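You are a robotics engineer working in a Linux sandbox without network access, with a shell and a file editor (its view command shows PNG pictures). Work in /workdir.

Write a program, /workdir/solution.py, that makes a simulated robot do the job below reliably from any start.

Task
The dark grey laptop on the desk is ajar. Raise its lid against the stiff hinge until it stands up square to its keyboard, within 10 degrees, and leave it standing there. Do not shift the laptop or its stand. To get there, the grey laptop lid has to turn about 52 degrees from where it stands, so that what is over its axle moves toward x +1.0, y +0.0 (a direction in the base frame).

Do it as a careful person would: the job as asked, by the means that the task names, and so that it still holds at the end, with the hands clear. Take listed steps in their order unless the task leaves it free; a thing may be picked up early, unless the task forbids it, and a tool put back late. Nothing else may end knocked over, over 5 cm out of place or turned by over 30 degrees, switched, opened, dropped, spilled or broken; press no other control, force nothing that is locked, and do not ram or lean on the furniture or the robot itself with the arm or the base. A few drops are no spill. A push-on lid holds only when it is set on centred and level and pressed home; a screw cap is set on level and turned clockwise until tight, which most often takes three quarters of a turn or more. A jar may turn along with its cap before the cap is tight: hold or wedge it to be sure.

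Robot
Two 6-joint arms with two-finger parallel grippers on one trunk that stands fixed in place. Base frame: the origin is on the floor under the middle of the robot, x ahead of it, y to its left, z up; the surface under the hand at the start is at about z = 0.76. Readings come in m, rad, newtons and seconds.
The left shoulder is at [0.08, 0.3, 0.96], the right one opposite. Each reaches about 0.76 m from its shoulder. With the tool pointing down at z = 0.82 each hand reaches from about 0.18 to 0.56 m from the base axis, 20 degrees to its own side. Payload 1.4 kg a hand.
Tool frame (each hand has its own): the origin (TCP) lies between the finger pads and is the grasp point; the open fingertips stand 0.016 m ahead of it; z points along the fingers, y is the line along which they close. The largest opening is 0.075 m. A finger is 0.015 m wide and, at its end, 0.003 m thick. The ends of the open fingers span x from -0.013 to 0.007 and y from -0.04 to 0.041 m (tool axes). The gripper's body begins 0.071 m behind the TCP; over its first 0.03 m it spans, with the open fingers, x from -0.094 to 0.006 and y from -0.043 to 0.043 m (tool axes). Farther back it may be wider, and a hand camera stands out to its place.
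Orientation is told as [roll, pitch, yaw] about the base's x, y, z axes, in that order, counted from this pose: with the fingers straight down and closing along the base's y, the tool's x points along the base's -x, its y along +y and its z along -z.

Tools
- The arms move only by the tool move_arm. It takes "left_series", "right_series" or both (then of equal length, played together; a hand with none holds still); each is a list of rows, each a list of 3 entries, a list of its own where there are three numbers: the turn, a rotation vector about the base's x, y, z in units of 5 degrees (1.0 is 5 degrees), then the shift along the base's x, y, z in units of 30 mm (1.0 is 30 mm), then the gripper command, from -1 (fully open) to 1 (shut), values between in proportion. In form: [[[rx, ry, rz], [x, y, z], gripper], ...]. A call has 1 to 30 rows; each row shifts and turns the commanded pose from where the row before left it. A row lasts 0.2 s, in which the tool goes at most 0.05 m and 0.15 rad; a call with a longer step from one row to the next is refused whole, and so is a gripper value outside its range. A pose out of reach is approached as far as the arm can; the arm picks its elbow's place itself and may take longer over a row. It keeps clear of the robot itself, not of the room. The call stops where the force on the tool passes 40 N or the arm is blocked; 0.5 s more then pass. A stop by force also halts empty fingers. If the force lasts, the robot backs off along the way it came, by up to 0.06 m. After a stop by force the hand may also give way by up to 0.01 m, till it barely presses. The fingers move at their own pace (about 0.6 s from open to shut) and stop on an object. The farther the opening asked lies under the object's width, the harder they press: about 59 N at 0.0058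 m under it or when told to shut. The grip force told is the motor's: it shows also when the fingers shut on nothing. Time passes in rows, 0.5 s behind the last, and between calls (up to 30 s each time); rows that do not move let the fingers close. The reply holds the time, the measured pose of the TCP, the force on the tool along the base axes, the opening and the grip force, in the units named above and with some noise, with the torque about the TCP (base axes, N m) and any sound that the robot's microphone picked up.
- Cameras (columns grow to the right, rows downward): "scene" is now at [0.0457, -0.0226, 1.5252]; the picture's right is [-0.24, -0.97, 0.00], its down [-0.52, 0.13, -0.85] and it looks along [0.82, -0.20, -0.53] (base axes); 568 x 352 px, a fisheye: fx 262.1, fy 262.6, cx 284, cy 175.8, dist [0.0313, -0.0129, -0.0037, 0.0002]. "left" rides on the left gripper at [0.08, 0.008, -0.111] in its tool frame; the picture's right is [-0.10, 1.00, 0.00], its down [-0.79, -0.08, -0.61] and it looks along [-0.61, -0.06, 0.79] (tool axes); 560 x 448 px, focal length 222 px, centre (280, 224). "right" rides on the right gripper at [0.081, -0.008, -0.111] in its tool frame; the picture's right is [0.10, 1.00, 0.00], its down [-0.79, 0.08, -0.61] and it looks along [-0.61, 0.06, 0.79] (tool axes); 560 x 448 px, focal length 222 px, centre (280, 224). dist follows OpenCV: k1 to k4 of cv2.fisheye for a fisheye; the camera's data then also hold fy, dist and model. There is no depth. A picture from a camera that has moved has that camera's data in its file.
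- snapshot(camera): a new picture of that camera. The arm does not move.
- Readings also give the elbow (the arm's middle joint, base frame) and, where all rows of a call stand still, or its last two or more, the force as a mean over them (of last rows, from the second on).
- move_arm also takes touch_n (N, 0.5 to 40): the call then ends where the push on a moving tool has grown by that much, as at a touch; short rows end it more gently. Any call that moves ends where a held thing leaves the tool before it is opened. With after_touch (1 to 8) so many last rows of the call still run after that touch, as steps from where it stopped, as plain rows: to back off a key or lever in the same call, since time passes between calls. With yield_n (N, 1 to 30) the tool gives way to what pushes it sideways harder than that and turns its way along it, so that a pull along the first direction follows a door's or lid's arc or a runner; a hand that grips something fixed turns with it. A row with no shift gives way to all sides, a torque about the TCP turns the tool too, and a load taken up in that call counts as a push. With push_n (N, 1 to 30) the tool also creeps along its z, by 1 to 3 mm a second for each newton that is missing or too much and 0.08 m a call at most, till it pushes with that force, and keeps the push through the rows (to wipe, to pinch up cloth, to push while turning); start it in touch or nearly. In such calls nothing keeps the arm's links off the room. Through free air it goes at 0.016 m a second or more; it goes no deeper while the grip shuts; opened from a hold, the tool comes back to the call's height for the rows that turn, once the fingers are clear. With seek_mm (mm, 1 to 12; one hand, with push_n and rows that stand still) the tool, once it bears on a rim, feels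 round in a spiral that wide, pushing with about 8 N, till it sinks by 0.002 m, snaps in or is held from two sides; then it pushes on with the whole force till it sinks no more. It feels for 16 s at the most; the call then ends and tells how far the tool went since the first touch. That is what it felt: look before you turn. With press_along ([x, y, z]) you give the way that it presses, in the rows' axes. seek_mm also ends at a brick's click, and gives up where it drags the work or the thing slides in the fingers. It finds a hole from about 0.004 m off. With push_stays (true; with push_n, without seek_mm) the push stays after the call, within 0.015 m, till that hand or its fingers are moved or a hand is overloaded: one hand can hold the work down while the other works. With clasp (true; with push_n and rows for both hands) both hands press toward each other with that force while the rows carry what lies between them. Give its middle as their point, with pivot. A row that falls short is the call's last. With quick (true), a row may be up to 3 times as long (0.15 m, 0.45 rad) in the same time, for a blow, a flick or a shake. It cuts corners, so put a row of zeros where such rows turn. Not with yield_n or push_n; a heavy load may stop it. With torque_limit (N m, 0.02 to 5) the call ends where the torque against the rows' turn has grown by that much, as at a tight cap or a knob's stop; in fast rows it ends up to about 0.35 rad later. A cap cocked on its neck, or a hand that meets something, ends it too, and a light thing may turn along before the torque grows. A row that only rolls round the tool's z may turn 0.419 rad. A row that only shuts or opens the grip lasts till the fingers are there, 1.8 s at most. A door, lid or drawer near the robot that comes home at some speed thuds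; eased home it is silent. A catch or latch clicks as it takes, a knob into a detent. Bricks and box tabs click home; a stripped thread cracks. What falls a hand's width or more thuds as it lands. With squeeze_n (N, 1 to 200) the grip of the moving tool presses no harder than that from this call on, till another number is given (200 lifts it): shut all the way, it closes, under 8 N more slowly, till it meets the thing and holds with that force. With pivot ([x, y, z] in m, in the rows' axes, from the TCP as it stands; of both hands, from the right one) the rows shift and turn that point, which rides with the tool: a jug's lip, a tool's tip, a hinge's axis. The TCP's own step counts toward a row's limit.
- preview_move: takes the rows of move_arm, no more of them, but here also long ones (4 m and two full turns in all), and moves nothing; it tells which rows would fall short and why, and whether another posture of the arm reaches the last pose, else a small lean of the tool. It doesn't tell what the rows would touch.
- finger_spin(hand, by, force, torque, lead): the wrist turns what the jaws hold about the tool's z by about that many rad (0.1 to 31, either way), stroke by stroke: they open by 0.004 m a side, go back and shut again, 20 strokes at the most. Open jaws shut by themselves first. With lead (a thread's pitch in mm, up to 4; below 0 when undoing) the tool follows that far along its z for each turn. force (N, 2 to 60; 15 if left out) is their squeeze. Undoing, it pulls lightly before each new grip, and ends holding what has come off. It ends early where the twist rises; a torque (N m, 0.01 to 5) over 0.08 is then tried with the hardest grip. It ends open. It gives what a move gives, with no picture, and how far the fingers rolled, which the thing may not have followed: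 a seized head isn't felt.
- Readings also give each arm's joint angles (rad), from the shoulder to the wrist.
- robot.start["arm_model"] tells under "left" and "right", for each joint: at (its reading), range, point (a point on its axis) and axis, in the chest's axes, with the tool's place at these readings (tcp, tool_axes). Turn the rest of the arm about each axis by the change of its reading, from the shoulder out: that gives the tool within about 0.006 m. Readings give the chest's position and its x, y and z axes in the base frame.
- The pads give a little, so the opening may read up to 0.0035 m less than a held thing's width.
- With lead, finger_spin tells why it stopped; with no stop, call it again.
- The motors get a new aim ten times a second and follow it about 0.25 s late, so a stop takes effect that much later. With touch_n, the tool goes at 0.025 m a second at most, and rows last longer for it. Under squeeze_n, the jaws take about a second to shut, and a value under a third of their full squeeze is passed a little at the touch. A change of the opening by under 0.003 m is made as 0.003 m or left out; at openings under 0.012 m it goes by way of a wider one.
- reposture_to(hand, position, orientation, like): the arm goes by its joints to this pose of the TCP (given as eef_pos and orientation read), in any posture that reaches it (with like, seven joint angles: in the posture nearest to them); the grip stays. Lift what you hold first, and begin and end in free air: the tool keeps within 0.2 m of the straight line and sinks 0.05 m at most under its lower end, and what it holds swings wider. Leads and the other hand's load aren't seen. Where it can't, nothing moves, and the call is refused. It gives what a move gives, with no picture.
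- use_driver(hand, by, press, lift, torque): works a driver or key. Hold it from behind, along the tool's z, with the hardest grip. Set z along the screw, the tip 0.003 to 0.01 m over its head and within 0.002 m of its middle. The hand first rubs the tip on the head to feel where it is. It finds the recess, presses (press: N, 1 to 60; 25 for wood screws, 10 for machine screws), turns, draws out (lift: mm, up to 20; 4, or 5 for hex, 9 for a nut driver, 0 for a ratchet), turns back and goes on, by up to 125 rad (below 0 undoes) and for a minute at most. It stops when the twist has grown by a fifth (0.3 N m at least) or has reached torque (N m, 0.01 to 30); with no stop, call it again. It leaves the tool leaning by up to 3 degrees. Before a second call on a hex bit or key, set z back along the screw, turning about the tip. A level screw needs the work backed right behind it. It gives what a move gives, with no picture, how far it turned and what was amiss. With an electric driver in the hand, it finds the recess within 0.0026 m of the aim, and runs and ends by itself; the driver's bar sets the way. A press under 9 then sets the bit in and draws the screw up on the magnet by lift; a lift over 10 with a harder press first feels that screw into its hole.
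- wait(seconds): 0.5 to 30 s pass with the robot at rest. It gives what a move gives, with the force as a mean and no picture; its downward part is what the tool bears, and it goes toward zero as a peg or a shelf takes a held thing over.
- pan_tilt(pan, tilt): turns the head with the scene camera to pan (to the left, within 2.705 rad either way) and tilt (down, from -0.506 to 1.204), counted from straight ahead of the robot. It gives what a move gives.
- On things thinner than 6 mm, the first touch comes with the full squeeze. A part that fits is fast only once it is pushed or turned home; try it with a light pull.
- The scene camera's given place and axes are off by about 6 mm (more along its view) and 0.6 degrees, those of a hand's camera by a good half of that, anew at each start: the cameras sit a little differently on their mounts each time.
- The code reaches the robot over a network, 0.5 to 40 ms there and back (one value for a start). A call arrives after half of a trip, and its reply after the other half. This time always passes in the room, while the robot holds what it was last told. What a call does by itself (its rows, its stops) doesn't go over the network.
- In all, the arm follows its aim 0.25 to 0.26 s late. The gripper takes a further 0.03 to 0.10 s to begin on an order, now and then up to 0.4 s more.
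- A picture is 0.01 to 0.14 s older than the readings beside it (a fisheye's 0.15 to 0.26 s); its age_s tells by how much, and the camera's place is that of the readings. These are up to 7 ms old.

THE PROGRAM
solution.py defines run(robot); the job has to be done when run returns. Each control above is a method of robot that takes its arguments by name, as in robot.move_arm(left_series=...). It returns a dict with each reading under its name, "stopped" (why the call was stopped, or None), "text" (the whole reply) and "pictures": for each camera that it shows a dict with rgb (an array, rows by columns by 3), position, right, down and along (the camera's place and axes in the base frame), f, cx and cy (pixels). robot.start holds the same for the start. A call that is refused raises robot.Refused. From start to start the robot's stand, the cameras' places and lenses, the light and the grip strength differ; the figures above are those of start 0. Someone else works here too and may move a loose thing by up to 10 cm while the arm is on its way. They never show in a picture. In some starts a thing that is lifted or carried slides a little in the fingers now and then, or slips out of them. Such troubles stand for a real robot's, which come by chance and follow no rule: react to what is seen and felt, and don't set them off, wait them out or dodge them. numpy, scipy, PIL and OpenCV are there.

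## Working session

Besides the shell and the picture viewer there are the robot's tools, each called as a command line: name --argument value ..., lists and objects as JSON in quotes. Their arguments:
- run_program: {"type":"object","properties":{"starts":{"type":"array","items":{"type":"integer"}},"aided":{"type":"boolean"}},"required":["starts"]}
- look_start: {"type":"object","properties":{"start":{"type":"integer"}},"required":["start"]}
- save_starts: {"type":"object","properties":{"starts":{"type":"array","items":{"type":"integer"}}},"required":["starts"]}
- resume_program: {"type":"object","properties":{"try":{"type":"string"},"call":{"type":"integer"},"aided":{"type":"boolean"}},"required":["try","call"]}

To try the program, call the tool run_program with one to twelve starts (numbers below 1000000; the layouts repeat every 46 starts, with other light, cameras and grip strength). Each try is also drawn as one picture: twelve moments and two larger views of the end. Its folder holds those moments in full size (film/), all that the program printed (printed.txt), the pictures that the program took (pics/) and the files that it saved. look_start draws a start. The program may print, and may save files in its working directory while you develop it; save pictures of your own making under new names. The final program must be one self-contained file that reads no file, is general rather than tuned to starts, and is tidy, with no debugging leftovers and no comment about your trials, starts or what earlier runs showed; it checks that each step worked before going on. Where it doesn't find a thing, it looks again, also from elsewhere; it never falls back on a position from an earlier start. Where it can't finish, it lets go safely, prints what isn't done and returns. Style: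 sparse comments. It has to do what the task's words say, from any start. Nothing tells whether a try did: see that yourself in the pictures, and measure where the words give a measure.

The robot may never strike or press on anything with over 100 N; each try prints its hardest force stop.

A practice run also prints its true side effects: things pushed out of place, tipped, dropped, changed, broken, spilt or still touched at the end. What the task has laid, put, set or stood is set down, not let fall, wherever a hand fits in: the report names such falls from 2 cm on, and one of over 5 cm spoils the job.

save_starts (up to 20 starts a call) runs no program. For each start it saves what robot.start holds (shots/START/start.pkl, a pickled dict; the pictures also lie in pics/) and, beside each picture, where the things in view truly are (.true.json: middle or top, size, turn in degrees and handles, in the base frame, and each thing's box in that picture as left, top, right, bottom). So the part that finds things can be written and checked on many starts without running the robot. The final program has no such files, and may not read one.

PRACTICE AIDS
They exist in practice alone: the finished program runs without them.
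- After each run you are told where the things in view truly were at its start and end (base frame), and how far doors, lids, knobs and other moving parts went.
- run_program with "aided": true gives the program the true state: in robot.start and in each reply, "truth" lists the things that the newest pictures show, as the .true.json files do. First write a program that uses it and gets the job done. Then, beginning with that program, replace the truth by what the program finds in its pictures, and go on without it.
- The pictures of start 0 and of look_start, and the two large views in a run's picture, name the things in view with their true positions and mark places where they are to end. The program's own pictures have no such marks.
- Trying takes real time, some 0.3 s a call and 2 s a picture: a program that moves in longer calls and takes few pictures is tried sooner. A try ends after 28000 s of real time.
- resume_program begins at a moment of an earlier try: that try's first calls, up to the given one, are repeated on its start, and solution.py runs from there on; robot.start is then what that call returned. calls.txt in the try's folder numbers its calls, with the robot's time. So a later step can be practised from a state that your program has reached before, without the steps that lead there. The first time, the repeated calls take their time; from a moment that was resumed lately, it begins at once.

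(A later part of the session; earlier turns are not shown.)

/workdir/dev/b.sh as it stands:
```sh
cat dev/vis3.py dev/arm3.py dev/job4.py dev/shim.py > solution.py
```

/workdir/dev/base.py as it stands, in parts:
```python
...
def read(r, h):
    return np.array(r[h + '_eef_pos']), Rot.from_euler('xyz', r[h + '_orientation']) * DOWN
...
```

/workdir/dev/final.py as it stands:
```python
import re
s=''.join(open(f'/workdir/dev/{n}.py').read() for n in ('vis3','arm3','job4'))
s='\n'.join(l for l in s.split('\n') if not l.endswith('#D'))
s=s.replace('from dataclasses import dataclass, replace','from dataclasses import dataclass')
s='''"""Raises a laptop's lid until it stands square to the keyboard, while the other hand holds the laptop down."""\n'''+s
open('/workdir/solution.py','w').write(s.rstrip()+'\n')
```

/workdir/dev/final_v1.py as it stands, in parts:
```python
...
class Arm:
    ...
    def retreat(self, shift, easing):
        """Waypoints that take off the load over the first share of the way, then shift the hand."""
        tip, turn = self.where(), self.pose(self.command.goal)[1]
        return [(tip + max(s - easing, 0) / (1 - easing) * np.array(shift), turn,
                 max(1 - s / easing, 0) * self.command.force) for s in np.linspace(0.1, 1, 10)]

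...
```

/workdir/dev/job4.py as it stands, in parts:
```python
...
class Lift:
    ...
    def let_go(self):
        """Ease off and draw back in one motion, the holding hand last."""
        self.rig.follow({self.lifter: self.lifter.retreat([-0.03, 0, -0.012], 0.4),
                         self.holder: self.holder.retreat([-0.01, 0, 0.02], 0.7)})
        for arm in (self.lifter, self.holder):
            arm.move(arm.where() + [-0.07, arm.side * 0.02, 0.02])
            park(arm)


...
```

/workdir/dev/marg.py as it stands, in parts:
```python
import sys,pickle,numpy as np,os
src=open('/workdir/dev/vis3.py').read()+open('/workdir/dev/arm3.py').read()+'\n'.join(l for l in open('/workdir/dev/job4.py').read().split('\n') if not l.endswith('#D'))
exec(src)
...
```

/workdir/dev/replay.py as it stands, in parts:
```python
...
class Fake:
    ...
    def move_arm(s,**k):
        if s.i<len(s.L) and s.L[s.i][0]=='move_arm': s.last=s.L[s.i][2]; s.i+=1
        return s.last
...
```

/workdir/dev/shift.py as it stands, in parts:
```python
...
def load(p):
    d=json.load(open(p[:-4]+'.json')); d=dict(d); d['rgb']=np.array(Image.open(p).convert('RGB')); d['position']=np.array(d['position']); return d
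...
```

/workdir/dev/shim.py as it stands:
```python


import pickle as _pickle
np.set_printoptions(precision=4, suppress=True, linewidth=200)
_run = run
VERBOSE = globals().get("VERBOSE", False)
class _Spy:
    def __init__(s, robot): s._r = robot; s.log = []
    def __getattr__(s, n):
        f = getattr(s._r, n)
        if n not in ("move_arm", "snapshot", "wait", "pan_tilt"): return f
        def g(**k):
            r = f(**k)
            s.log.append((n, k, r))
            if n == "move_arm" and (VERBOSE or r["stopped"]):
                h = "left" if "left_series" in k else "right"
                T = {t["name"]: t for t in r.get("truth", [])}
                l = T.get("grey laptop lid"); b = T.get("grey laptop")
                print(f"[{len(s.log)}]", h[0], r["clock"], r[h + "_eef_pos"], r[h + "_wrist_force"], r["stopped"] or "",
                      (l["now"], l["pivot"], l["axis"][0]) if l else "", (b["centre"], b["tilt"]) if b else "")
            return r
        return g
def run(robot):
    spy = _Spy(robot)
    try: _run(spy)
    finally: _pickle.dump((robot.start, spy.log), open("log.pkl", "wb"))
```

resume_program --try "040_start308" --call 60 --aided true

```text
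start 308: the program ran to its end; ended at 102 s after 0 calls; force stops 0; side effects: none; picture: runs/042_start308/film.png
truly, at the start (base frame, m): grey laptop lid middle [0.718, -0.006, 0.898], turned to 38.0 degrees (shut 0.0, open 100.0); mouse pad middle [0.578, -0.328, 0.762], turned -98.0 degrees; computer mouse middle [0.615, -0.367, 0.781], turned -100.0 degrees; fineliner pen middle [0.671, 0.348, 0.841], turned -145.0 degrees; fineliner pen middle [0.671, 0.382, 0.847], turned 143.0 degrees; fineliner pen middle [0.685, 0.336, 0.85], turned -109.0 degrees; fineliner pen middle [0.686, 0.393, 0.85], turned 107.0 degrees; pen cup middle [0.695, 0.364, 0.807], turned -90.0 degrees; fineliner pen middle [0.725, 0.364, 0.847], turned -1.0 degrees; notepad middle [0.782, 0.24, 0.763], turned -96.0 degrees; grey laptop power key middle [0.792, -0.161, 0.86], slid to -0.0 (shut 0.0, open 0.002); headset middle [0.731, 0.58, 0.781], turned -80.0 degrees; round speaker middle [0.805, 0.435, 0.78], turned -90.0 degrees
truly, at the end (base frame, m): grey laptop lid middle [0.781, -0.007, 0.959], turned to 88.7 degrees (shut 0.0, open 100.0); mouse pad middle [0.578, -0.328, 0.762], turned -98.0 degrees; fineliner pen middle [0.666, 0.364, 0.844], turned 179.0 degrees; fineliner pen middle [0.671, 0.348, 0.841], turned -145.0 degrees; computer mouse middle [0.615, -0.367, 0.781], turned -100.0 degrees; fineliner pen middle [0.671, 0.382, 0.847], turned 143.0 degrees; fineliner pen middle [0.685, 0.336, 0.85], turned -109.0 degrees; fineliner pen middle [0.686, 0.393, 0.85], turned 107.0 degrees; fineliner pen middle [0.703, 0.337, 0.841], turned -73.0 degrees; fineliner pen middle [0.719, 0.346, 0.85], turned -37.0 degrees; fineliner pen middle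 [0.704, 0.391, 0.841], turned 71.0 degrees; fineliner pen middle [0.719, 0.381, 0.844], turned 35.0 degrees; fineliner pen middle [0.725, 0.364, 0.847], turned -1.0 degrees; pen cup middle [0.695, 0.364, 0.807], turned -90.0 degrees; grey laptop power key middle [0.809, -0.159, 0.859], slid to -0.0 (shut 0.0, open 0.002); notepad middle [0.782, 0.24, 0.763], turned -96.0 degrees
truly, parts that move: grey laptop lid turns from 0 (shut) to 100 (open) degrees: 38 at the start, 37.6 to 88.7 on the way, 88.7 at the end; grey laptop power key slides from 0 (shut) to 2 (open) mm: -0 at the start, -0 to -0 on the way, -0 at the end
{'name': 'grey laptop lid', 'centre': [0.781, -0.007, 0.959], 'axis': [-0.03, 1.0, 0.0], 'pivot': [0.818, -0.006, 0.87], 'now': 88.7}
```

```bash
cd /workdir && ls runs/041_start307 runs/041_start307/pics runs/040_start307/film; sed -n '56,63p' runs/040_start307/calls.txt; python - <<'E'
import cv2,glob,numpy as np
rows=[]
for d in ('runs/040_start307','runs/040_start308'):
    F=sorted(glob.glob(d+'/film/*.png')); print([f.split('/')[-1] for f in F])
    ims=[cv2.imread(f) for f in F]; print(ims[0].shape)
E
```

```text
runs/040_start307/film:
00_0s.png
01_10s.png
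02_21s.png
03_32s.png
04_45s.png
05_57s.png
06_68s.png
07_83s.png
08_97s.png
09_111s.png
10_127s.png
11_129s.png

runs/041_start307:
calls.txt
film
film.png
pics
printed.txt
solution.py

runs/041_start307/pics:
087_scene.json
087_scene.png
56 109.0 s move_arm
57 111.4 s move_arm
58 113.9 s move_arm
59 116.5 s move_arm
60 117.9 s move_arm
61 122.1 s move_arm
62 123.5 s move_arm
63 127.1 s move_arm
['00_0s.png', '01_10s.png', '02_21s.png', '03_32s.png', '04_45s.png', '05_57s.png', '06_68s.png', '07_83s.png', '08_97s.png', '09_111s.png', '10_127s.png', '11_129s.png']
(400, 640, 3)
['00_0s.png', '01_9s.png', '02_20s.png', '03_26s.png', '04_39s.png', '05_50s.png', '06_61s.png', '07_74s.png', '08_85s.png', '09_91s.png', '10_102s.png', '11_102s.png']
(400, 640, 3)
```

resume_program --try "040_start307" --call 58 --aided true

```text
start 307: the program ran to its end; ended at 114 s after 0 calls; force stops 0; side effects: grey laptop stand is still touched; grey laptop is still touched; grey laptop lid is still touched; picture: runs/043_start307/film.png
truly, at the start (base frame, m): grey laptop lid middle [0.718, -0.056, 0.898], turned to 38.0 degrees (shut 0.0, open 100.0); mouse pad middle [0.578, -0.378, 0.762], turned -98.0 degrees; fineliner pen middle [0.666, 0.314, 0.844], turned 179.0 degrees; fineliner pen middle [0.671, 0.298, 0.841], turned -145.0 degrees; fineliner pen middle [0.671, 0.332, 0.847], turned 143.0 degrees; fineliner pen middle [0.685, 0.286, 0.85], turned -109.0 degrees; fineliner pen middle [0.703, 0.287, 0.841], turned -73.0 degrees; pen cup middle [0.695, 0.314, 0.807], turned -90.0 degrees; fineliner pen middle [0.704, 0.341, 0.841], turned 71.0 degrees; fineliner pen middle [0.719, 0.296, 0.85], turned -37.0 degrees; fineliner pen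 middle [0.719, 0.331, 0.844], turned 35.0 degrees; fineliner pen middle [0.725, 0.314, 0.847], turned -1.0 degrees; headset middle [0.731, 0.53, 0.781], turned -80.0 degrees; grey laptop power key middle [0.792, -0.211, 0.86], slid to -0.0 (shut 0.0, open 0.002); notepad middle [0.782, 0.19, 0.763], turned -96.0 degrees; grey laptop middle [0.738, -0.057, 0.827], turned -92.0 degrees
truly, at the end (base frame, m): grey laptop lid middle [0.772, -0.058, 0.959], turned to 87.9 degrees (shut 0.0, open 100.0); laptop stand middle [0.728, -0.056, 0.809], turned -92.0 degrees; grey laptop middle [0.739, -0.056, 0.827], turned -92.0 degrees; notepad middle [0.782, 0.19, 0.763], turned -96.0 degrees; laptop charging plug middle [0.831, 0.088, 0.882], turned -92.0 degrees; fineliner pen middle [0.685, 0.286, 0.85], turned -109.0 degrees; network plug middle [0.821, -0.187, 0.883], turned -92.0 degrees; pen cup middle [0.695, 0.314, 0.807], turned -90.0 degrees; fineliner pen middle [0.725, 0.314, 0.847], turned -1.0 degrees; grey laptop power key middle [0.792, -0.211, 0.859], slid to -0.0 (shut 0.0, open 0.002); fineliner pen middle [0.671, 0.332, 0.847], turned 143.0 degrees; fineliner pen middle [0.719, 0.331, 0.844], turned 35.0 degrees; round speaker middle [0.805, 0.385, 0.78], turned -90.0 degrees; mouse pad middle [0.578, -0.378, 0.762], turned -98.0 degrees
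truly, parts that move: grey laptop lid turns from 0 (shut) to 100 (open) degrees: 38 at the start, 37.6 to 87.9 on the way, 87.9 at the end; grey laptop power key slides from 0 (shut) to 2 (open) mm: -0 at the start, -0 to -0 on the way, -0 at the end
{'name': 'grey laptop lid', 'centre': [0.772, -0.058, 0.959], 'axis': [0.04, 1.0, 0.0], 'pivot': [0.811, -0.059, 0.87], 'now': 87.9}
{'name': 'laptop stand', 'centre': [0.728, -0.056, 0.809], 'yaw': -92.0}
{'name': 'grey laptop', 'centre': [0.739, -0.056, 0.827], 'yaw': -92.0}
```

resume_program --try "040_start308" --call 52 --aided true

```text
start 308: the program ran to its end; ended at 87 s after 0 calls; force stops 0; side effects: grey laptop stand is still touched; grey laptop is still touched; grey laptop lid is still touched; picture: runs/044_start308/film.png
truly, at the start (base frame, m): grey laptop lid middle [0.718, -0.006, 0.898], turned to 38.0 degrees (shut 0.0, open 100.0); mouse pad middle [0.578, -0.328, 0.762], turned -98.0 degrees; computer mouse middle [0.615, -0.367, 0.781], turned -100.0 degrees; fineliner pen middle [0.671, 0.348, 0.841], turned -145.0 degrees; fineliner pen middle [0.671, 0.382, 0.847], turned 143.0 degrees; fineliner pen middle [0.685, 0.336, 0.85], turned -109.0 degrees; fineliner pen middle [0.686, 0.393, 0.85], turned 107.0 degrees; pen cup middle [0.695, 0.364, 0.807], turned -90.0 degrees; fineliner pen middle [0.725, 0.364, 0.847], turned -1.0 degrees; notepad middle [0.782, 0.24, 0.763], turned -96.0 degrees; grey laptop power key middle [0.792, -0.161, 0.86], slid to -0.0 (shut 0.0, open 0.002); headset middle [0.731, 0.58, 0.781], turned -80.0 degrees; round speaker middle [0.805, 0.435, 0.78], turned -90.0 degrees
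truly, at the end (base frame, m): grey laptop lid middle [0.782, -0.007, 0.959], turned to 88.7 degrees (shut 0.0, open 100.0); laptop stand middle [0.736, -0.007, 0.809], turned -88.0 degrees; grey laptop middle [0.747, -0.008, 0.827], turned -89.0 degrees; notepad middle [0.782, 0.24, 0.763], turned -96.0 degrees; laptop charging plug middle [0.83, 0.142, 0.882], turned -89.0 degrees; network plug middle [0.837, -0.133, 0.883], turned -89.0 degrees; fineliner pen middle [0.725, 0.364, 0.847], turned -1.0 degrees; grey laptop power key middle [0.809, -0.159, 0.859], slid to -0.0 (shut 0.0, open 0.002); fineliner pen middle [0.671, 0.382, 0.847], turned 143.0 degrees; fineliner pen middle [0.719, 0.381, 0.844], turned 35.0 degrees; fineliner pen middle [0.686, 0.393, 0.85], turned 107.0 degrees; round speaker middle [0.805, 0.435, 0.78], turned -90.0 degrees; mouse pad middle [0.578, -0.328, 0.762], turned -98.0 degrees
truly, parts that move: grey laptop lid turns from 0 (shut) to 100 (open) degrees: 38 at the start, 37.6 to 88.7 on the way, 88.7 at the end; grey laptop power key slides from 0 (shut) to 2 (open) mm: -0 at the start, -0 to -0 on the way, -0 at the end
{'name': 'grey laptop lid', 'centre': [0.782, -0.007, 0.959], 'axis': [-0.03, 1.0, 0.0], 'pivot': [0.819, -0.006, 0.871], 'now': 88.7}
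{'name': 'laptop stand', 'centre': [0.736, -0.007, 0.809], 'yaw': -88.0}
{'name': 'grey laptop', 'centre': [0.747, -0.008, 0.827], 'yaw': -89.0}
```

```bash
cd /workdir && cat > solution.py <<'E'
import pickle
def run(robot):
    pickle.dump(robot.start, open("start.pkl", "wb"))
    for t in robot.start.get("truth", []):
        if t["name"] in ("grey laptop", "laptop stand"):
            print({k: t[k] for k in t if k in ("name", "centre", "yaw", "tilt")})
    print("\n".join(l for l in robot.start["text"].split("\n") if l.startswith(("left_e", "left_w", "left_j", "left_o", "left_g", "sound", "heard")) or "sound" in l))
E
python - <<'E'
import pickle,numpy as np
for d in ('runs/033_start19','runs/027_start15','runs/033_start24'):
    S,L=pickle.load(open(d+'/log.pkl','rb')); last=None;print(d)
    for i,(n,k,r) in enumerate(L):
        T={t['name']:t for t in r.get('truth',[])}
        if 'grey laptop' in T:
            c=np.array(T['grey laptop']['centre'])
            if last is not None and np.linalg.norm(c-last)>0.0035:
                for j in (i-1,i):
                    rr=L[j][2]; TT={t['name']:t for t in rr.get('truth',[])}
                    print(' ',j+1,len(L),[ (x[0],len(v)) for x,v in L[j][1].items()],[(TT[n]['centre'],TT[n]['yaw']) for n in ('grey laptop','laptop stand') if n in TT],rr['left_eef_pos'],rr['right_eef_pos'],rr['left_grip_width'],rr['right_grip_width'])
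            last=c
E
```

```text
runs/033_start19Traceback (most recent call last):
  File "<stdin>", line 11, in <module>
KeyError: 'left_eef_pos'
```

resume_program --try "040_start307" --call 59 --aided true

```text
start 307: the program ran to its end; ended at 117 s after 0 calls; force stops 0; side effects: none; picture: runs/045_start307/film.png
truly, at the start (base frame, m): grey laptop lid middle [0.718, -0.056, 0.898], turned to 38.0 degrees (shut 0.0, open 100.0); mouse pad middle [0.578, -0.378, 0.762], turned -98.0 degrees; fineliner pen middle [0.666, 0.314, 0.844], turned 179.0 degrees; fineliner pen middle [0.671, 0.298, 0.841], turned -145.0 degrees; fineliner pen middle [0.671, 0.332, 0.847], turned 143.0 degrees; fineliner pen middle [0.685, 0.286, 0.85], turned -109.0 degrees; fineliner pen middle [0.703, 0.287, 0.841], turned -73.0 degrees; pen cup middle [0.695, 0.314, 0.807], turned -90.0 degrees; fineliner pen middle [0.704, 0.341, 0.841], turned 71.0 degrees; fineliner pen middle [0.719, 0.296, 0.85], turned -37.0 degrees; fineliner pen middle [0.719, 0.331, 0.844], turned 35.0 degrees; fineliner pen middle [0.725, 0.314, 0.847], turned -1.0 degrees; headset middle [0.731, 0.53, 0.781], turned -80.0 degrees; grey laptop power key middle [0.792, -0.211, 0.86], slid to -0.0 (shut 0.0, open 0.002); notepad middle [0.782, 0.19, 0.763], turned -96.0 degrees; grey laptop middle [0.738, -0.057, 0.827], turned -92.0 degrees
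truly, at the end (base frame, m): grey laptop lid middle [0.767, -0.06, 0.959], turned to 87.9 degrees (shut 0.0, open 100.0); laptop stand middle [0.723, -0.06, 0.809], turned -88.0 degrees; grey laptop middle [0.733, -0.061, 0.827], turned -88.0 degrees; notepad middle [0.782, 0.19, 0.763], turned -96.0 degrees; pen cup middle [0.695, 0.314, 0.807], turned -90.0 degrees; fineliner pen middle [0.725, 0.314, 0.847], turned -1.0 degrees; fineliner pen middle [0.719, 0.331, 0.844], turned 35.0 degrees; round speaker middle [0.805, 0.385, 0.78], turned -90.0 degrees; mouse pad middle [0.578, -0.378, 0.762], turned -98.0 degrees
truly, parts that move: grey laptop lid turns from 0 (shut) to 100 (open) degrees: 38 at the start, 38 to 87.9 on the way, 87.9 at the end; grey laptop power key slides from 0 (shut) to 2 (open) mm: -0 at the start, -0 to -0 on the way, -0 at the end
{'name': 'laptop stand', 'centre': [0.723, -0.06, 0.809], 'yaw': -88.0, 'tilt': 0}
{'name': 'grey laptop', 'centre': [0.733, -0.061, 0.827], 'yaw': -88.0, 'tilt': 23}
left_eef_pos: [0.618, 0.0591, 0.8227]
left_orientation: [-1.026, -0.398, 0.391]
left_wrist_force: [6.8, -0.6, -3.3]
left_grip_width: 0.0
left_gripper_force: 36.6
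left_joint angles: [0.206, 1.035, 0.0, 1.326, -0.155, 0.934, 0.7]
left_elbow: [0.3019, 0.2491, 1.0951]
```

```bash
cd /workdir && sh dev/b.sh
```

```text
(no output)
```

run_program --starts '[307,308]' --aided true

```text
start 307: the program ran to its end; ended at 127 s after 65 calls; force stops 0; side effects: none; picture: runs/046_start307/film.png
truly, at the start (base frame, m): grey laptop lid middle [0.718, -0.056, 0.898], turned to 38.0 degrees (shut 0.0, open 100.0); mouse pad middle [0.578, -0.378, 0.762], turned -98.0 degrees; fineliner pen middle [0.666, 0.314, 0.844], turned 179.0 degrees; fineliner pen middle [0.671, 0.298, 0.841], turned -145.0 degrees; fineliner pen middle [0.671, 0.332, 0.847], turned 143.0 degrees; fineliner pen middle [0.685, 0.286, 0.85], turned -109.0 degrees; fineliner pen middle [0.703, 0.287, 0.841], turned -73.0 degrees; pen cup middle [0.695, 0.314, 0.807], turned -90.0 degrees; fineliner pen middle [0.704, 0.341, 0.841], turned 71.0 degrees; fineliner pen middle [0.719, 0.296, 0.85], turned -37.0 degrees; fineliner pen middle [0.719, 0.331, 0.844], turned 35.0 degrees; fineliner pen middle [0.725, 0.314, 0.847], turned -1.0 degrees; headset middle [0.731, 0.53, 0.781], turned -80.0 degrees; grey laptop power key middle [0.792, -0.211, 0.86], slid to -0.0 (shut 0.0, open 0.002); notepad middle [0.782, 0.19, 0.763], turned -96.0 degrees; grey laptop middle [0.738, -0.057, 0.827], turned -92.0 degrees
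truly, at the end (base frame, m): grey laptop lid middle [0.771, -0.058, 0.958], turned to 87.2 degrees (shut 0.0, open 100.0); fineliner pen middle [0.666, 0.314, 0.844], turned 179.0 degrees; mouse pad middle [0.578, -0.378, 0.762], turned -98.0 degrees; fineliner pen middle [0.671, 0.298, 0.841], turned -145.0 degrees; fineliner pen middle [0.671, 0.332, 0.847], turned 143.0 degrees; fineliner pen middle [0.685, 0.286, 0.85], turned -109.0 degrees; fineliner pen middle [0.686, 0.343, 0.85], turned 107.0 degrees; computer mouse middle [0.615, -0.417, 0.781], turned -100.0 degrees; fineliner pen middle [0.703, 0.287, 0.841], turned -73.0 degrees; fineliner pen middle [0.704, 0.341, 0.841], turned 71.0 degrees; fineliner pen middle [0.719, 0.296, 0.85], turned -37.0 degrees; fineliner pen middle [0.719, 0.331, 0.844], turned 35.0 degrees; fineliner pen middle [0.725, 0.314, 0.847], turned -1.0 degrees; pen cup middle [0.695, 0.314, 0.807], turned -90.0 degrees; headset middle [0.731, 0.53, 0.781], turned -80.0 degrees; notepad middle [0.782, 0.19, 0.763], turned -96.0 degrees
truly, parts that move: grey laptop lid turns from 0 (shut) to 100 (open) degrees: 38 at the start, 37.6 to 87.2 on the way, 87.2 at the end; grey laptop power key slides from 0 (shut) to 2 (open) mm: -0 at the start, -0 to -0 on the way, -0 at the end
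scene [ 0.824 -0.045  0.862] [-1.3 22.7 38.   0.3] 0.89
look l 0.84 [ 3.4  1.6 -0.2] [  2.  17. -14.]
look r 0.84 [-2.4 -1.  -1.2] [6. 7. 4.]
look l 0.88 [ 3.3  1.2 -0.1] [ 3.  2. -2.]
hold [-14.   2.   3.] [-1. -1.  4.] [ 1. -1.  2.] [ 3. -1.  0.] 
look r 0.93 [-2.6 -0.7 -0.7] [2. 2. 1.]
touch 182 37.8
scene [ 0.825 -0.046  0.86 ] [-1.5 22.6 86.3  0.4] 0.96
Done: the lid stands at 86 degrees.

start 308: the program ran to its end; ended at 102 s after 60 calls; force stops 0; side effects: none; picture: runs/046_start308/film.png
truly, at the start (base frame, m): grey laptop lid middle [0.718, -0.006, 0.898], turned to 38.0 degrees (shut 0.0, open 100.0); mouse pad middle [0.578, -0.328, 0.762], turned -98.0 degrees; computer mouse middle [0.615, -0.367, 0.781], turned -100.0 degrees; fineliner pen middle [0.671, 0.348, 0.841], turned -145.0 degrees; fineliner pen middle [0.671, 0.382, 0.847], turned 143.0 degrees; fineliner pen middle [0.685, 0.336, 0.85], turned -109.0 degrees; fineliner pen middle [0.686, 0.393, 0.85], turned 107.0 degrees; pen cup middle [0.695, 0.364, 0.807], turned -90.0 degrees; fineliner pen middle [0.725, 0.364, 0.847], turned -1.0 degrees; notepad middle [0.782, 0.24, 0.763], turned -96.0 degrees; grey laptop power key middle [0.792, -0.161, 0.86], slid to -0.0 (shut 0.0, open 0.002); headset middle [0.731, 0.58, 0.781], turned -80.0 degrees; round speaker middle [0.805, 0.435, 0.78], turned -90.0 degrees
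truly, at the end (base frame, m): grey laptop lid middle [0.777, -0.008, 0.96], turned to 90.9 degrees (shut 0.0, open 100.0); mouse pad middle [0.578, -0.328, 0.762], turned -98.0 degrees; fineliner pen middle [0.666, 0.364, 0.844], turned 179.0 degrees; fineliner pen middle [0.671, 0.348, 0.841], turned -145.0 degrees; computer mouse middle [0.615, -0.367, 0.781], turned -100.0 degrees; fineliner pen middle [0.671, 0.382, 0.847], turned 143.0 degrees; fineliner pen middle [0.685, 0.336, 0.85], turned -109.0 degrees; fineliner pen middle [0.686, 0.393, 0.85], turned 107.0 degrees; fineliner pen middle [0.703, 0.337, 0.841], turned -73.0 degrees; fineliner pen middle [0.719, 0.346, 0.85], turned -37.0 degrees; fineliner pen middle [0.704, 0.391, 0.841], turned 71.0 degrees; fineliner pen middle [0.725, 0.364, 0.847], turned -1.0 degrees; fineliner pen middle [0.719, 0.381, 0.844], turned 35.0 degrees; pen cup middle [0.695, 0.364, 0.807], turned -90.0 degrees; notepad middle [0.782, 0.24, 0.763], turned -96.0 degrees; headset middle [0.731, 0.58, 0.781], turned -80.0 degrees
truly, parts that move: grey laptop lid turns from 0 (shut) to 100 (open) degrees: 38 at the start, 37.6 to 90.9 on the way, 90.9 at the end; grey laptop power key slides from 0 (shut) to 2 (open) mm: -0 at the start, -0 to -0 on the way, -0 at the end
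scene [ 0.812 -0.017  0.862] [-2.4 22.5 37.8  0.1] 0.9
look l 0.84 [ 2.4  0.4 -1.3] [ -5.   1. -11.]
look r 0.82 [ 0.4 -0.7  0.1] [ -9. -10.  -4.]
look l 0.88 [ 2.4  0.6 -1.1] [ 1. -0. -3.]
hold [-14.   1.   2.] [ 0. -2.  3.] [ 0. -2.  2.] [ 3. -2. -0.] 
look r 0.94 [ 0.4 -0.7 -0.5] [-0.  0. -3.]
touch 183 37.0
scene [ 0.812 -0.016  0.859] [-2.5 22.3 90.2 -0. ] 0.87
Done: the lid stands at 90 degrees.
```

```bash
cd /workdir && python - <<'E'
import pickle,numpy as np
S,L=pickle.load(open('runs/046_start307/log.pkl','rb'))
k=L[-8][1]; print({n:len(v) for n,v in k.items()}); 
for j in (-9,-8): print(L[j][2]['left_joint angles'],L[j][2]['left_eef_pos'])
for r in k['left_series']: print(np.round(r[0],2)*5,np.round(np.array(r[1])*30,1))
open('solution.py','w').write('K=%r\n'%k+'''
import numpy as np
def st(r):
    T={t["name"]:t for t in r.get("truth",[])}
    return [(T[n]["centre"][:2],T[n]["yaw"]) for n in ("grey laptop","laptop stand") if n in T]
def run(robot):
    r=robot.start; print(st(r),r["left_joint angles"],r["left_eef_pos"])
    r=robot.move_arm(**K); print(st(r),r["left_joint angles"],r["left_eef_pos"]); last=st(r)
    back=[[[-v for v in a],[-v for v in b],g] for a,b,g in K["left_series"][::-1]]
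    for i in range(25):
        for n,rows in (("press",back),("off",K["left_series"])):
            r=robot.move_arm(left_series=rows)
            if st(r)!=last or i==0: print(i,n,st(r),r["left_eef_pos"],r["stopped"]); last=st(r)
''')
E
```

```text
{'right_series': 10, 'left_series': 10}
[0.206, 1.108, 0.0, 1.236, -0.105, 0.948, 0.691] [0.6266, 0.0589, 0.8038]
[0.206, 1.026, 0.0, 1.326, -0.138, 0.941, 0.698] [0.6178, 0.0599, 0.825]
[-1.35 -3.2   0.  ] [ 9.3 -4.9 14.6]
[-2.2  -4.5   0.05] [21.7 -5.6 22.3]
[-1.7  -3.85 -0.05] [15.9 -4.5 19.5]
[-1.7  -3.85 -0.1 ] [14.8 -4.2 20.6]
[-1.65 -3.85 -0.15] [13.7 -3.9 21.6]
[-1.65 -3.85 -0.25] [12.5 -3.5 22.5]
[-1.6  -3.85 -0.3 ] [11.3 -3.2 23.3]
[0.5 1.2 0.1] [-8.   0.8  0.2]
[0.  0.1 0. ] [-3.6  0.   6.5]
[ 0.    0.05 -0.  ] [-3.6  0.   6.5]
```

resume_program --try "040_start307" --call 58 --aided true

```text
start 307: the program ran to its end; ended at 244 s after 51 calls; force stops 0; side effects: desk is still touched; picture: runs/047_start307/film.png
truly, at the start (base frame, m): grey laptop lid middle [0.718, -0.056, 0.898], turned to 38.0 degrees (shut 0.0, open 100.0); mouse pad middle [0.578, -0.378, 0.762], turned -98.0 degrees; fineliner pen middle [0.666, 0.314, 0.844], turned 179.0 degrees; fineliner pen middle [0.671, 0.298, 0.841], turned -145.0 degrees; fineliner pen middle [0.671, 0.332, 0.847], turned 143.0 degrees; fineliner pen middle [0.685, 0.286, 0.85], turned -109.0 degrees; fineliner pen middle [0.703, 0.287, 0.841], turned -73.0 degrees; pen cup middle [0.695, 0.314, 0.807], turned -90.0 degrees; fineliner pen middle [0.704, 0.341, 0.841], turned 71.0 degrees; fineliner pen middle [0.719, 0.296, 0.85], turned -37.0 degrees; fineliner pen middle [0.719, 0.331, 0.844], turned 35.0 degrees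; fineliner pen middle [0.725, 0.314, 0.847], turned -1.0 degrees; headset middle [0.731, 0.53, 0.781], turned -80.0 degrees; grey laptop power key middle [0.792, -0.211, 0.86], slid to -0.0 (shut 0.0, open 0.002); notepad middle [0.782, 0.19, 0.763], turned -96.0 degrees; grey laptop middle [0.738, -0.057, 0.827], turned -92.0 degrees
truly, at the end (base frame, m): grey laptop lid middle [0.772, -0.058, 0.959], turned to 87.9 degrees (shut 0.0, open 100.0); laptop stand middle [0.728, -0.056, 0.809], turned -92.0 degrees; grey laptop middle [0.738, -0.056, 0.827], turned -92.0 degrees; notepad middle [0.782, 0.19, 0.763], turned -96.0 degrees; fineliner pen middle [0.685, 0.286, 0.85], turned -109.0 degrees; pen cup middle [0.695, 0.314, 0.807], turned -90.0 degrees; fineliner pen middle [0.671, 0.332, 0.847], turned 143.0 degrees; fineliner pen middle [0.725, 0.314, 0.847], turned -1.0 degrees; fineliner pen middle [0.719, 0.331, 0.844], turned 35.0 degrees; round speaker middle [0.805, 0.385, 0.78], turned -90.0 degrees; mouse pad middle [0.578, -0.378, 0.762], turned -98.0 degrees
truly, parts that move: grey laptop lid turns from 0 (shut) to 100 (open) degrees: 38 at the start, 38 to 87.9 on the way, 87.9 at the end; grey laptop power key slides from 0 (shut) to 2 (open) mm: -0 at the start, -0 to -0 on the way, -0 at the end
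[([0.739, -0.056], -92.0), ([0.728, -0.056], -92.0)] [0.206, 1.119, 0.0, 1.21, -0.07, 0.944, 0.689] [0.6263, 0.0586, 0.8028]
[([0.739, -0.056], -92.0), ([0.728, -0.056], -92.0)] [0.208, 1.028, 0.0, 1.326, -0.145, 0.941, 0.702] [0.6182, 0.0584, 0.8245]
0 press [([0.738, -0.056], -92.0), ([0.728, -0.056], -92.0)] [0.6003, 0.0633, 0.7735] None
0 off [([0.738, -0.056], -92.0), ([0.728, -0.056], -92.0)] [0.6037, 0.0634, 0.7858] None
```

```bash
cd /workdir && for d in runs/027_* runs/031_* runs/033_* runs/036_* runs/046_*; do echo -n "${d#runs/}: "; grep -m1 -E "^hold" $d/printed.txt | tr -d '\n' | tr -s ' ' | sed 's/\.//g'; echo -n " end "; tail -1 $d/strokes.txt | awk '{print $NF}'; done; grep -n "LIP\|lip" dev/*.py | grep -v "job4\|final" | head -20; ls pics | tail -30
```

```text
027_start11: hold [-16 -1 3] [-4 1 3] [-1 1 1] [ 1 -0 -1]  end h0/0/-1
027_start12: hold [-14 0 2] [1 2 2] [4 3 1] [ 6 3 -1]  end h8/2/-1
027_start13: hold [-19 1 9] [-4 -1 9] [ 2 -3 8] [ 2 -3 8]  end h6/-3/8
027_start14: hold [-13 2 3] [-3 -0 4] [-1 -1 2] [ 0 -1 1]  end h3/-1/2
027_start15: hold [-13 -0 1] [ 1 -0 -1] [2 0 1] [ 1 -1 1]  end h7/0/3
027_start6: hold [-18 1 7] [-3 4 7] [3 5 5] [5 5 4]  end h-2/1/1
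031_start13: hold [-16 2 4] [-1 -1 5] [-0 -0 3] [1 2 1]  end h3/2/1
031_start15: hold [-14 1 4] [-2 1 3] [-2 1 4] [-1 -1 3]  end h3/1/5
031_start2: hold [-14 2 1] [-0 1 1] [ 0 -0 0] [ 3 -1 -1]  end h4/1/-0
031_start6: hold [-13 -2 1] [-2 1 2] [-0 2 0] [ 1 1 -2]  end h4/1/-2
033_start16: hold [-13 1 1] [-2 -1 1] [-1 -1 -0] [ 1 -1 -3]  end h3/0/-3
033_start17: hold [-15 2 3] [-1 0 3] [-1 -0 3] [2 1 1]  end h3/0/2
033_start18: hold [-14 -1 1] [1 1 1] [2 2 1] [ 5 1 -3]  end h3/1/-2
033_start19: hold [-17 2 6] [-1 -2 6] [-1 -2 6] [ 1 -2 6]  end h2/-1/5
033_start20: hold [-12 2 0] [-2 -0 -0] [-1 0 -2] [ 0 1 -4]  end h2/2/-2
033_start21: hold [-15 -2 2] [-2 -1 3] [-1 -1 3] [ 1 -1 1]  end h2/-2/0
033_start22: hold [-13 2 1] [-2 0 2] [-1 -1 1] [ 2 -1 -1]  end h2/0/-0
033_start23: hold [-13 1 2] [-2 -1 2] [-1 -0 1] [-0 1 1]  end h-0/1/2
033_start24: hold [-13 -1 0] [-1 1 1] [-0 0 0] [ 1 0 -1]  end h3/-0/-1
033_start25: hold [-15 3 3] [-3 1 2] [-1 2 2] [-0 3 0]  end h2/3/0
033_start26: hold [-14 2 3] [-2 -0 3] [-2 -0 2] [ 1 0 -0]  end h0/1/0
033_start27: hold [-13 -2 -1] [-0 0 0] [-1 -0 -0] [ 3 -2 -4]  end h4/-1/-4
036_start100: hold [-17 0 4] [-1 -1 3] [ 1 -1 2] [ 3 -1 -1]  end h5/-1/0
036_start101: hold [-17 -1 5] [-2 2 4] [0 3 4] [2 2 3]  end h-1/1/3
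036_start102: hold [-14 1 2] [-1 -1 3] [-1 -1 3] [ 2 -2 1]  end h3/-1/2
036_start103: hold [-14 3 1] [-1 -1 1] [-1 -1 1] [ 0 1 -1]  end h1/1/-1
036_start104: hold [-12 -2 -1] [0 1 1] [ 1 1 -1] [ 4 -0 -4]  end h4/1/-3
036_start105: hold [-15 1 4] [-4 0 4] [-0 -1 4] [2 0 3]  end h3/0/2
036_start106: hold [-14 1 3] [ 0 -2 3] [ 0 -3 3] [ 3 -3 2]  end h4/-3/3
036_start107: hold [-14 -2 2] [-2 -1 2] [-1 -1 2] [-0 -2 2]  end h4/-2/3
036_start108: hold [-15 3 2] [-1 0 3] [ 0 -0 1] [ 2 -0 -1]  end h2/-0/-0
036_start109: hold [-14 2 2] [-1 0 2] [-2 1 2] [1 1 1]  end h3/0/1
036_start110: hold [-15 -1 2] [-1 1 3] [-1 2 2] [ 2 -0 -2]  end h2/2/0
036_start111: hold [-15 2 5] [-2 0 5] [-0 -0 6] [ 2 -0 5]  end h1/-0/5
046_start307: hold [-14 2 3] [-1 -1 4] [ 1 -1 2] [ 3 -1 0]  end h3/-1/2
046_start308: hold [-14 1 2] [ 0 -2 3] [ 0 -2 2] [ 3 -2 -0]  end h1/-1/1
dev/arm.py:58:        q = least_squares(error, np.clip(near, low, high), bounds=(low, high)).x
dev/arm2.py:59:        q = least_squares(error, np.clip(near, low, high), bounds=(low, high)).x
dev/arm2.py:151:                pixels = np.clip(project(pic, part + arm.offset), -3e4, 3e4)
dev/arm3.py:72:        q = least_squares(error, np.clip(near, low, high), bounds=(low, high)).x
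dev/arm3.py:200:                pixels = np.clip(project(pic, part + arm.offset), -3e4, 3e4)
dev/cal.py:9:    light = np.clip(cv2.GaussianBlur(brightness(pic), (0, 0), 1.5) / 0.5, 0.4, 1)
dev/ctl.py:60:        q = least_squares(error, np.clip(near, low, high), bounds=(low, high)).x
dev/ctl.py:195:            stride = np.clip((polar()[1] - angle) * r, 0, ARC_STEP)
dev/ctl_old.py:60:        q = least_squares(error, np.clip(near, low, high), bounds=(low, high)).x
dev/ctl_old.py:195:            stride = np.clip((polar()[1] - angle) * r, 0, ARC_STEP)
dev/exp.py:12:    lift = Lift(rig, laptop, LIP_ACROSS)
dev/exp.py:19:        lift.seat = laptop.point(0.0, FRONT_EDGE - 0.004, arm.side * LIP_ACROSS, PALM_REST)
dev/job.py:3:LIP_ACROSS, FRONT_EDGE = 0.0985, BASE_BOX[0, 1]
dev/job.py:38:    across = arm.side * LIP_ACROSS
dev/job.py:88:        way = normal - np.clip(0.05 + 15 * (radius - LIFT_RADIUS), -0.2, 0.3) * along
dev/job.py:99:            raise Trouble("the finger slipped on the lid")
dev/job.py:102:        push += np.clip(0.25 * (target - angle) / DEG, -2.0, 0.75)
dev/job3.py:3:LIP_ACROSS, FRONT_EDGE = 0.095, BASE_BOX[0, 1]
dev/job3.py:40:    press = np.clip(1.4 * np.linalg.norm(push), 15.0, 26.0)
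dev/job3.py:51:    across = arm.side * LIP_ACROSS
a.png
m0.png
m1.png
z8.png
```

```bash
cd /workdir && cat dev/exp.py; head -c 600 runs/035_start19/printed.txt
```

```text
def pose_now(rig):
    l = {t["name"]: t for t in rig.reading["truth"]}["grey laptop lid"]
    return np.r_[l["pivot"], -np.arctan(l["axis"][0] / l["axis"][1])]

def run(robot):
    global print
    say, print = print, lambda *a, **k: 0
    rig = Rig(robot); laptop = survey(rig)
    for arm in rig.arms: park(arm)
    lift = Lift(rig, laptop, LIP_ACROSS)
    lift.take_bearings(); lift.hold_down(); lift.touch_lid(); last = pose_now(rig); lift.raise_lid()
    arm = lift.holder; events = 0
    def check(tag):
        nonlocal last, events
        d = pose_now(rig) - last; last = last + d
        laptop.x += d[0]; laptop.y += d[1]; laptop.yaw += d[3]
        lift.seat = laptop.point(0.0, FRONT_EDGE - 0.004, arm.side * LIP_ACROSS, PALM_REST)
        if abs(d[3]) > 1.2 * DEG or np.abs(d[:2]).max() > 0.003:
            events += 1; say(tag, (d[:3] * 1e3).round(), round(d[3] / DEG, 1), end="; ")
    try:
        check('lift')
        for i in range(CYCLES):
            release(lift, arm); check(f"{i} release")
            if events >= 4: break
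            reseat(lift, arm); check(f"{i} seat"); shove(lift); check(f"{i} shove")
    except Trouble as t: say(t)
    say("cycles", i + 1, "events", events)

def reseat(lift, arm):
    spot = lift.seat - 0.014 * lift.laptop.axes(0.0)[0]; T = lift.holding_turn(); a = lift.away
    W = [(spot + 0.008 * UP, NO_FORCE), (spot + 0.003 * UP, -UP), (spot, -3 * UP), ((spot + lift.seat) / 2, -4 * UP - a), (lift.seat, -4.5 * UP - 1.5 * a),
         (lift.seat, -9 * UP - 3.5 * a), (lift.seat, -13 * UP - 4.5 * a), (lift.seat, lift.holding_force(15)), (lift.seat, lift.holding_force(12))]
    arm.rig.follow({arm: [(p, T, f) for p, f in W]})

def shove(lift):
    o = 86 * DEG; spot, turn = lift.lifting_pose(o); n = lift.laptop.axes(o)[2]
    W = [(spot - 0.02 * n, 0), (spot - 0.012 * n, 0), (spot - 0.005 * n, 2), (spot, 4), (spot, 7), (spot, 9.5), (spot, 9.5)]
    lift.rig.follow({lift.lifter: [(p, turn, f * n) for p, f in W], lift.holder: [(lift.seat, lift.holding_turn(), lift.holding_force(f)) for f in (12, 12, 13, 15, 17, 17, 12)]})

def release(lift, arm):
    lift.rig.follow({lift.lifter: lift.lifter.retreat([-0.03, 0, -0.012], 0.4), arm: arm.retreat([-0.01, 0, 0.02], 0.7)})
CYCLES = 50
cycles 50 events 0
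```

```bash
cd /workdir && python - <<'E'
p='dev/job4.py'; s=open(p).read()
s=s.replace('''        """Ease off and draw back in one motion, the holding hand last."""
''','''        """Ease off and draw back in one motion; the holding hand goes last, up and away from the lip."""
''')
s=s.replace('self.holder.retreat([-0.01, 0, 0.02], 0.7)','self.holder.retreat([0.007, self.holder.side * 0.007, 0.024], 0.7)')
open(p,'w').write(s)
E
python dev/final.py && python -c "import solution" && diff solution.py dev/final_v1.py; md5sum solution.py; cp solution.py dev/final_v2.py
```

```text
552c552
<         """Ease off and draw back in one motion; the holding hand goes last, up and away from the lip."""
---
>         """Ease off and draw back in one motion, the holding hand last."""
554c554
<                          self.holder: self.holder.retreat([0.007, self.holder.side * 0.007, 0.024], 0.7)})
---
>                          self.holder: self.holder.retreat([-0.01, 0, 0.02], 0.7)})
9d13814f4b7b6e96779c14181a17c7b5  solution.py
```

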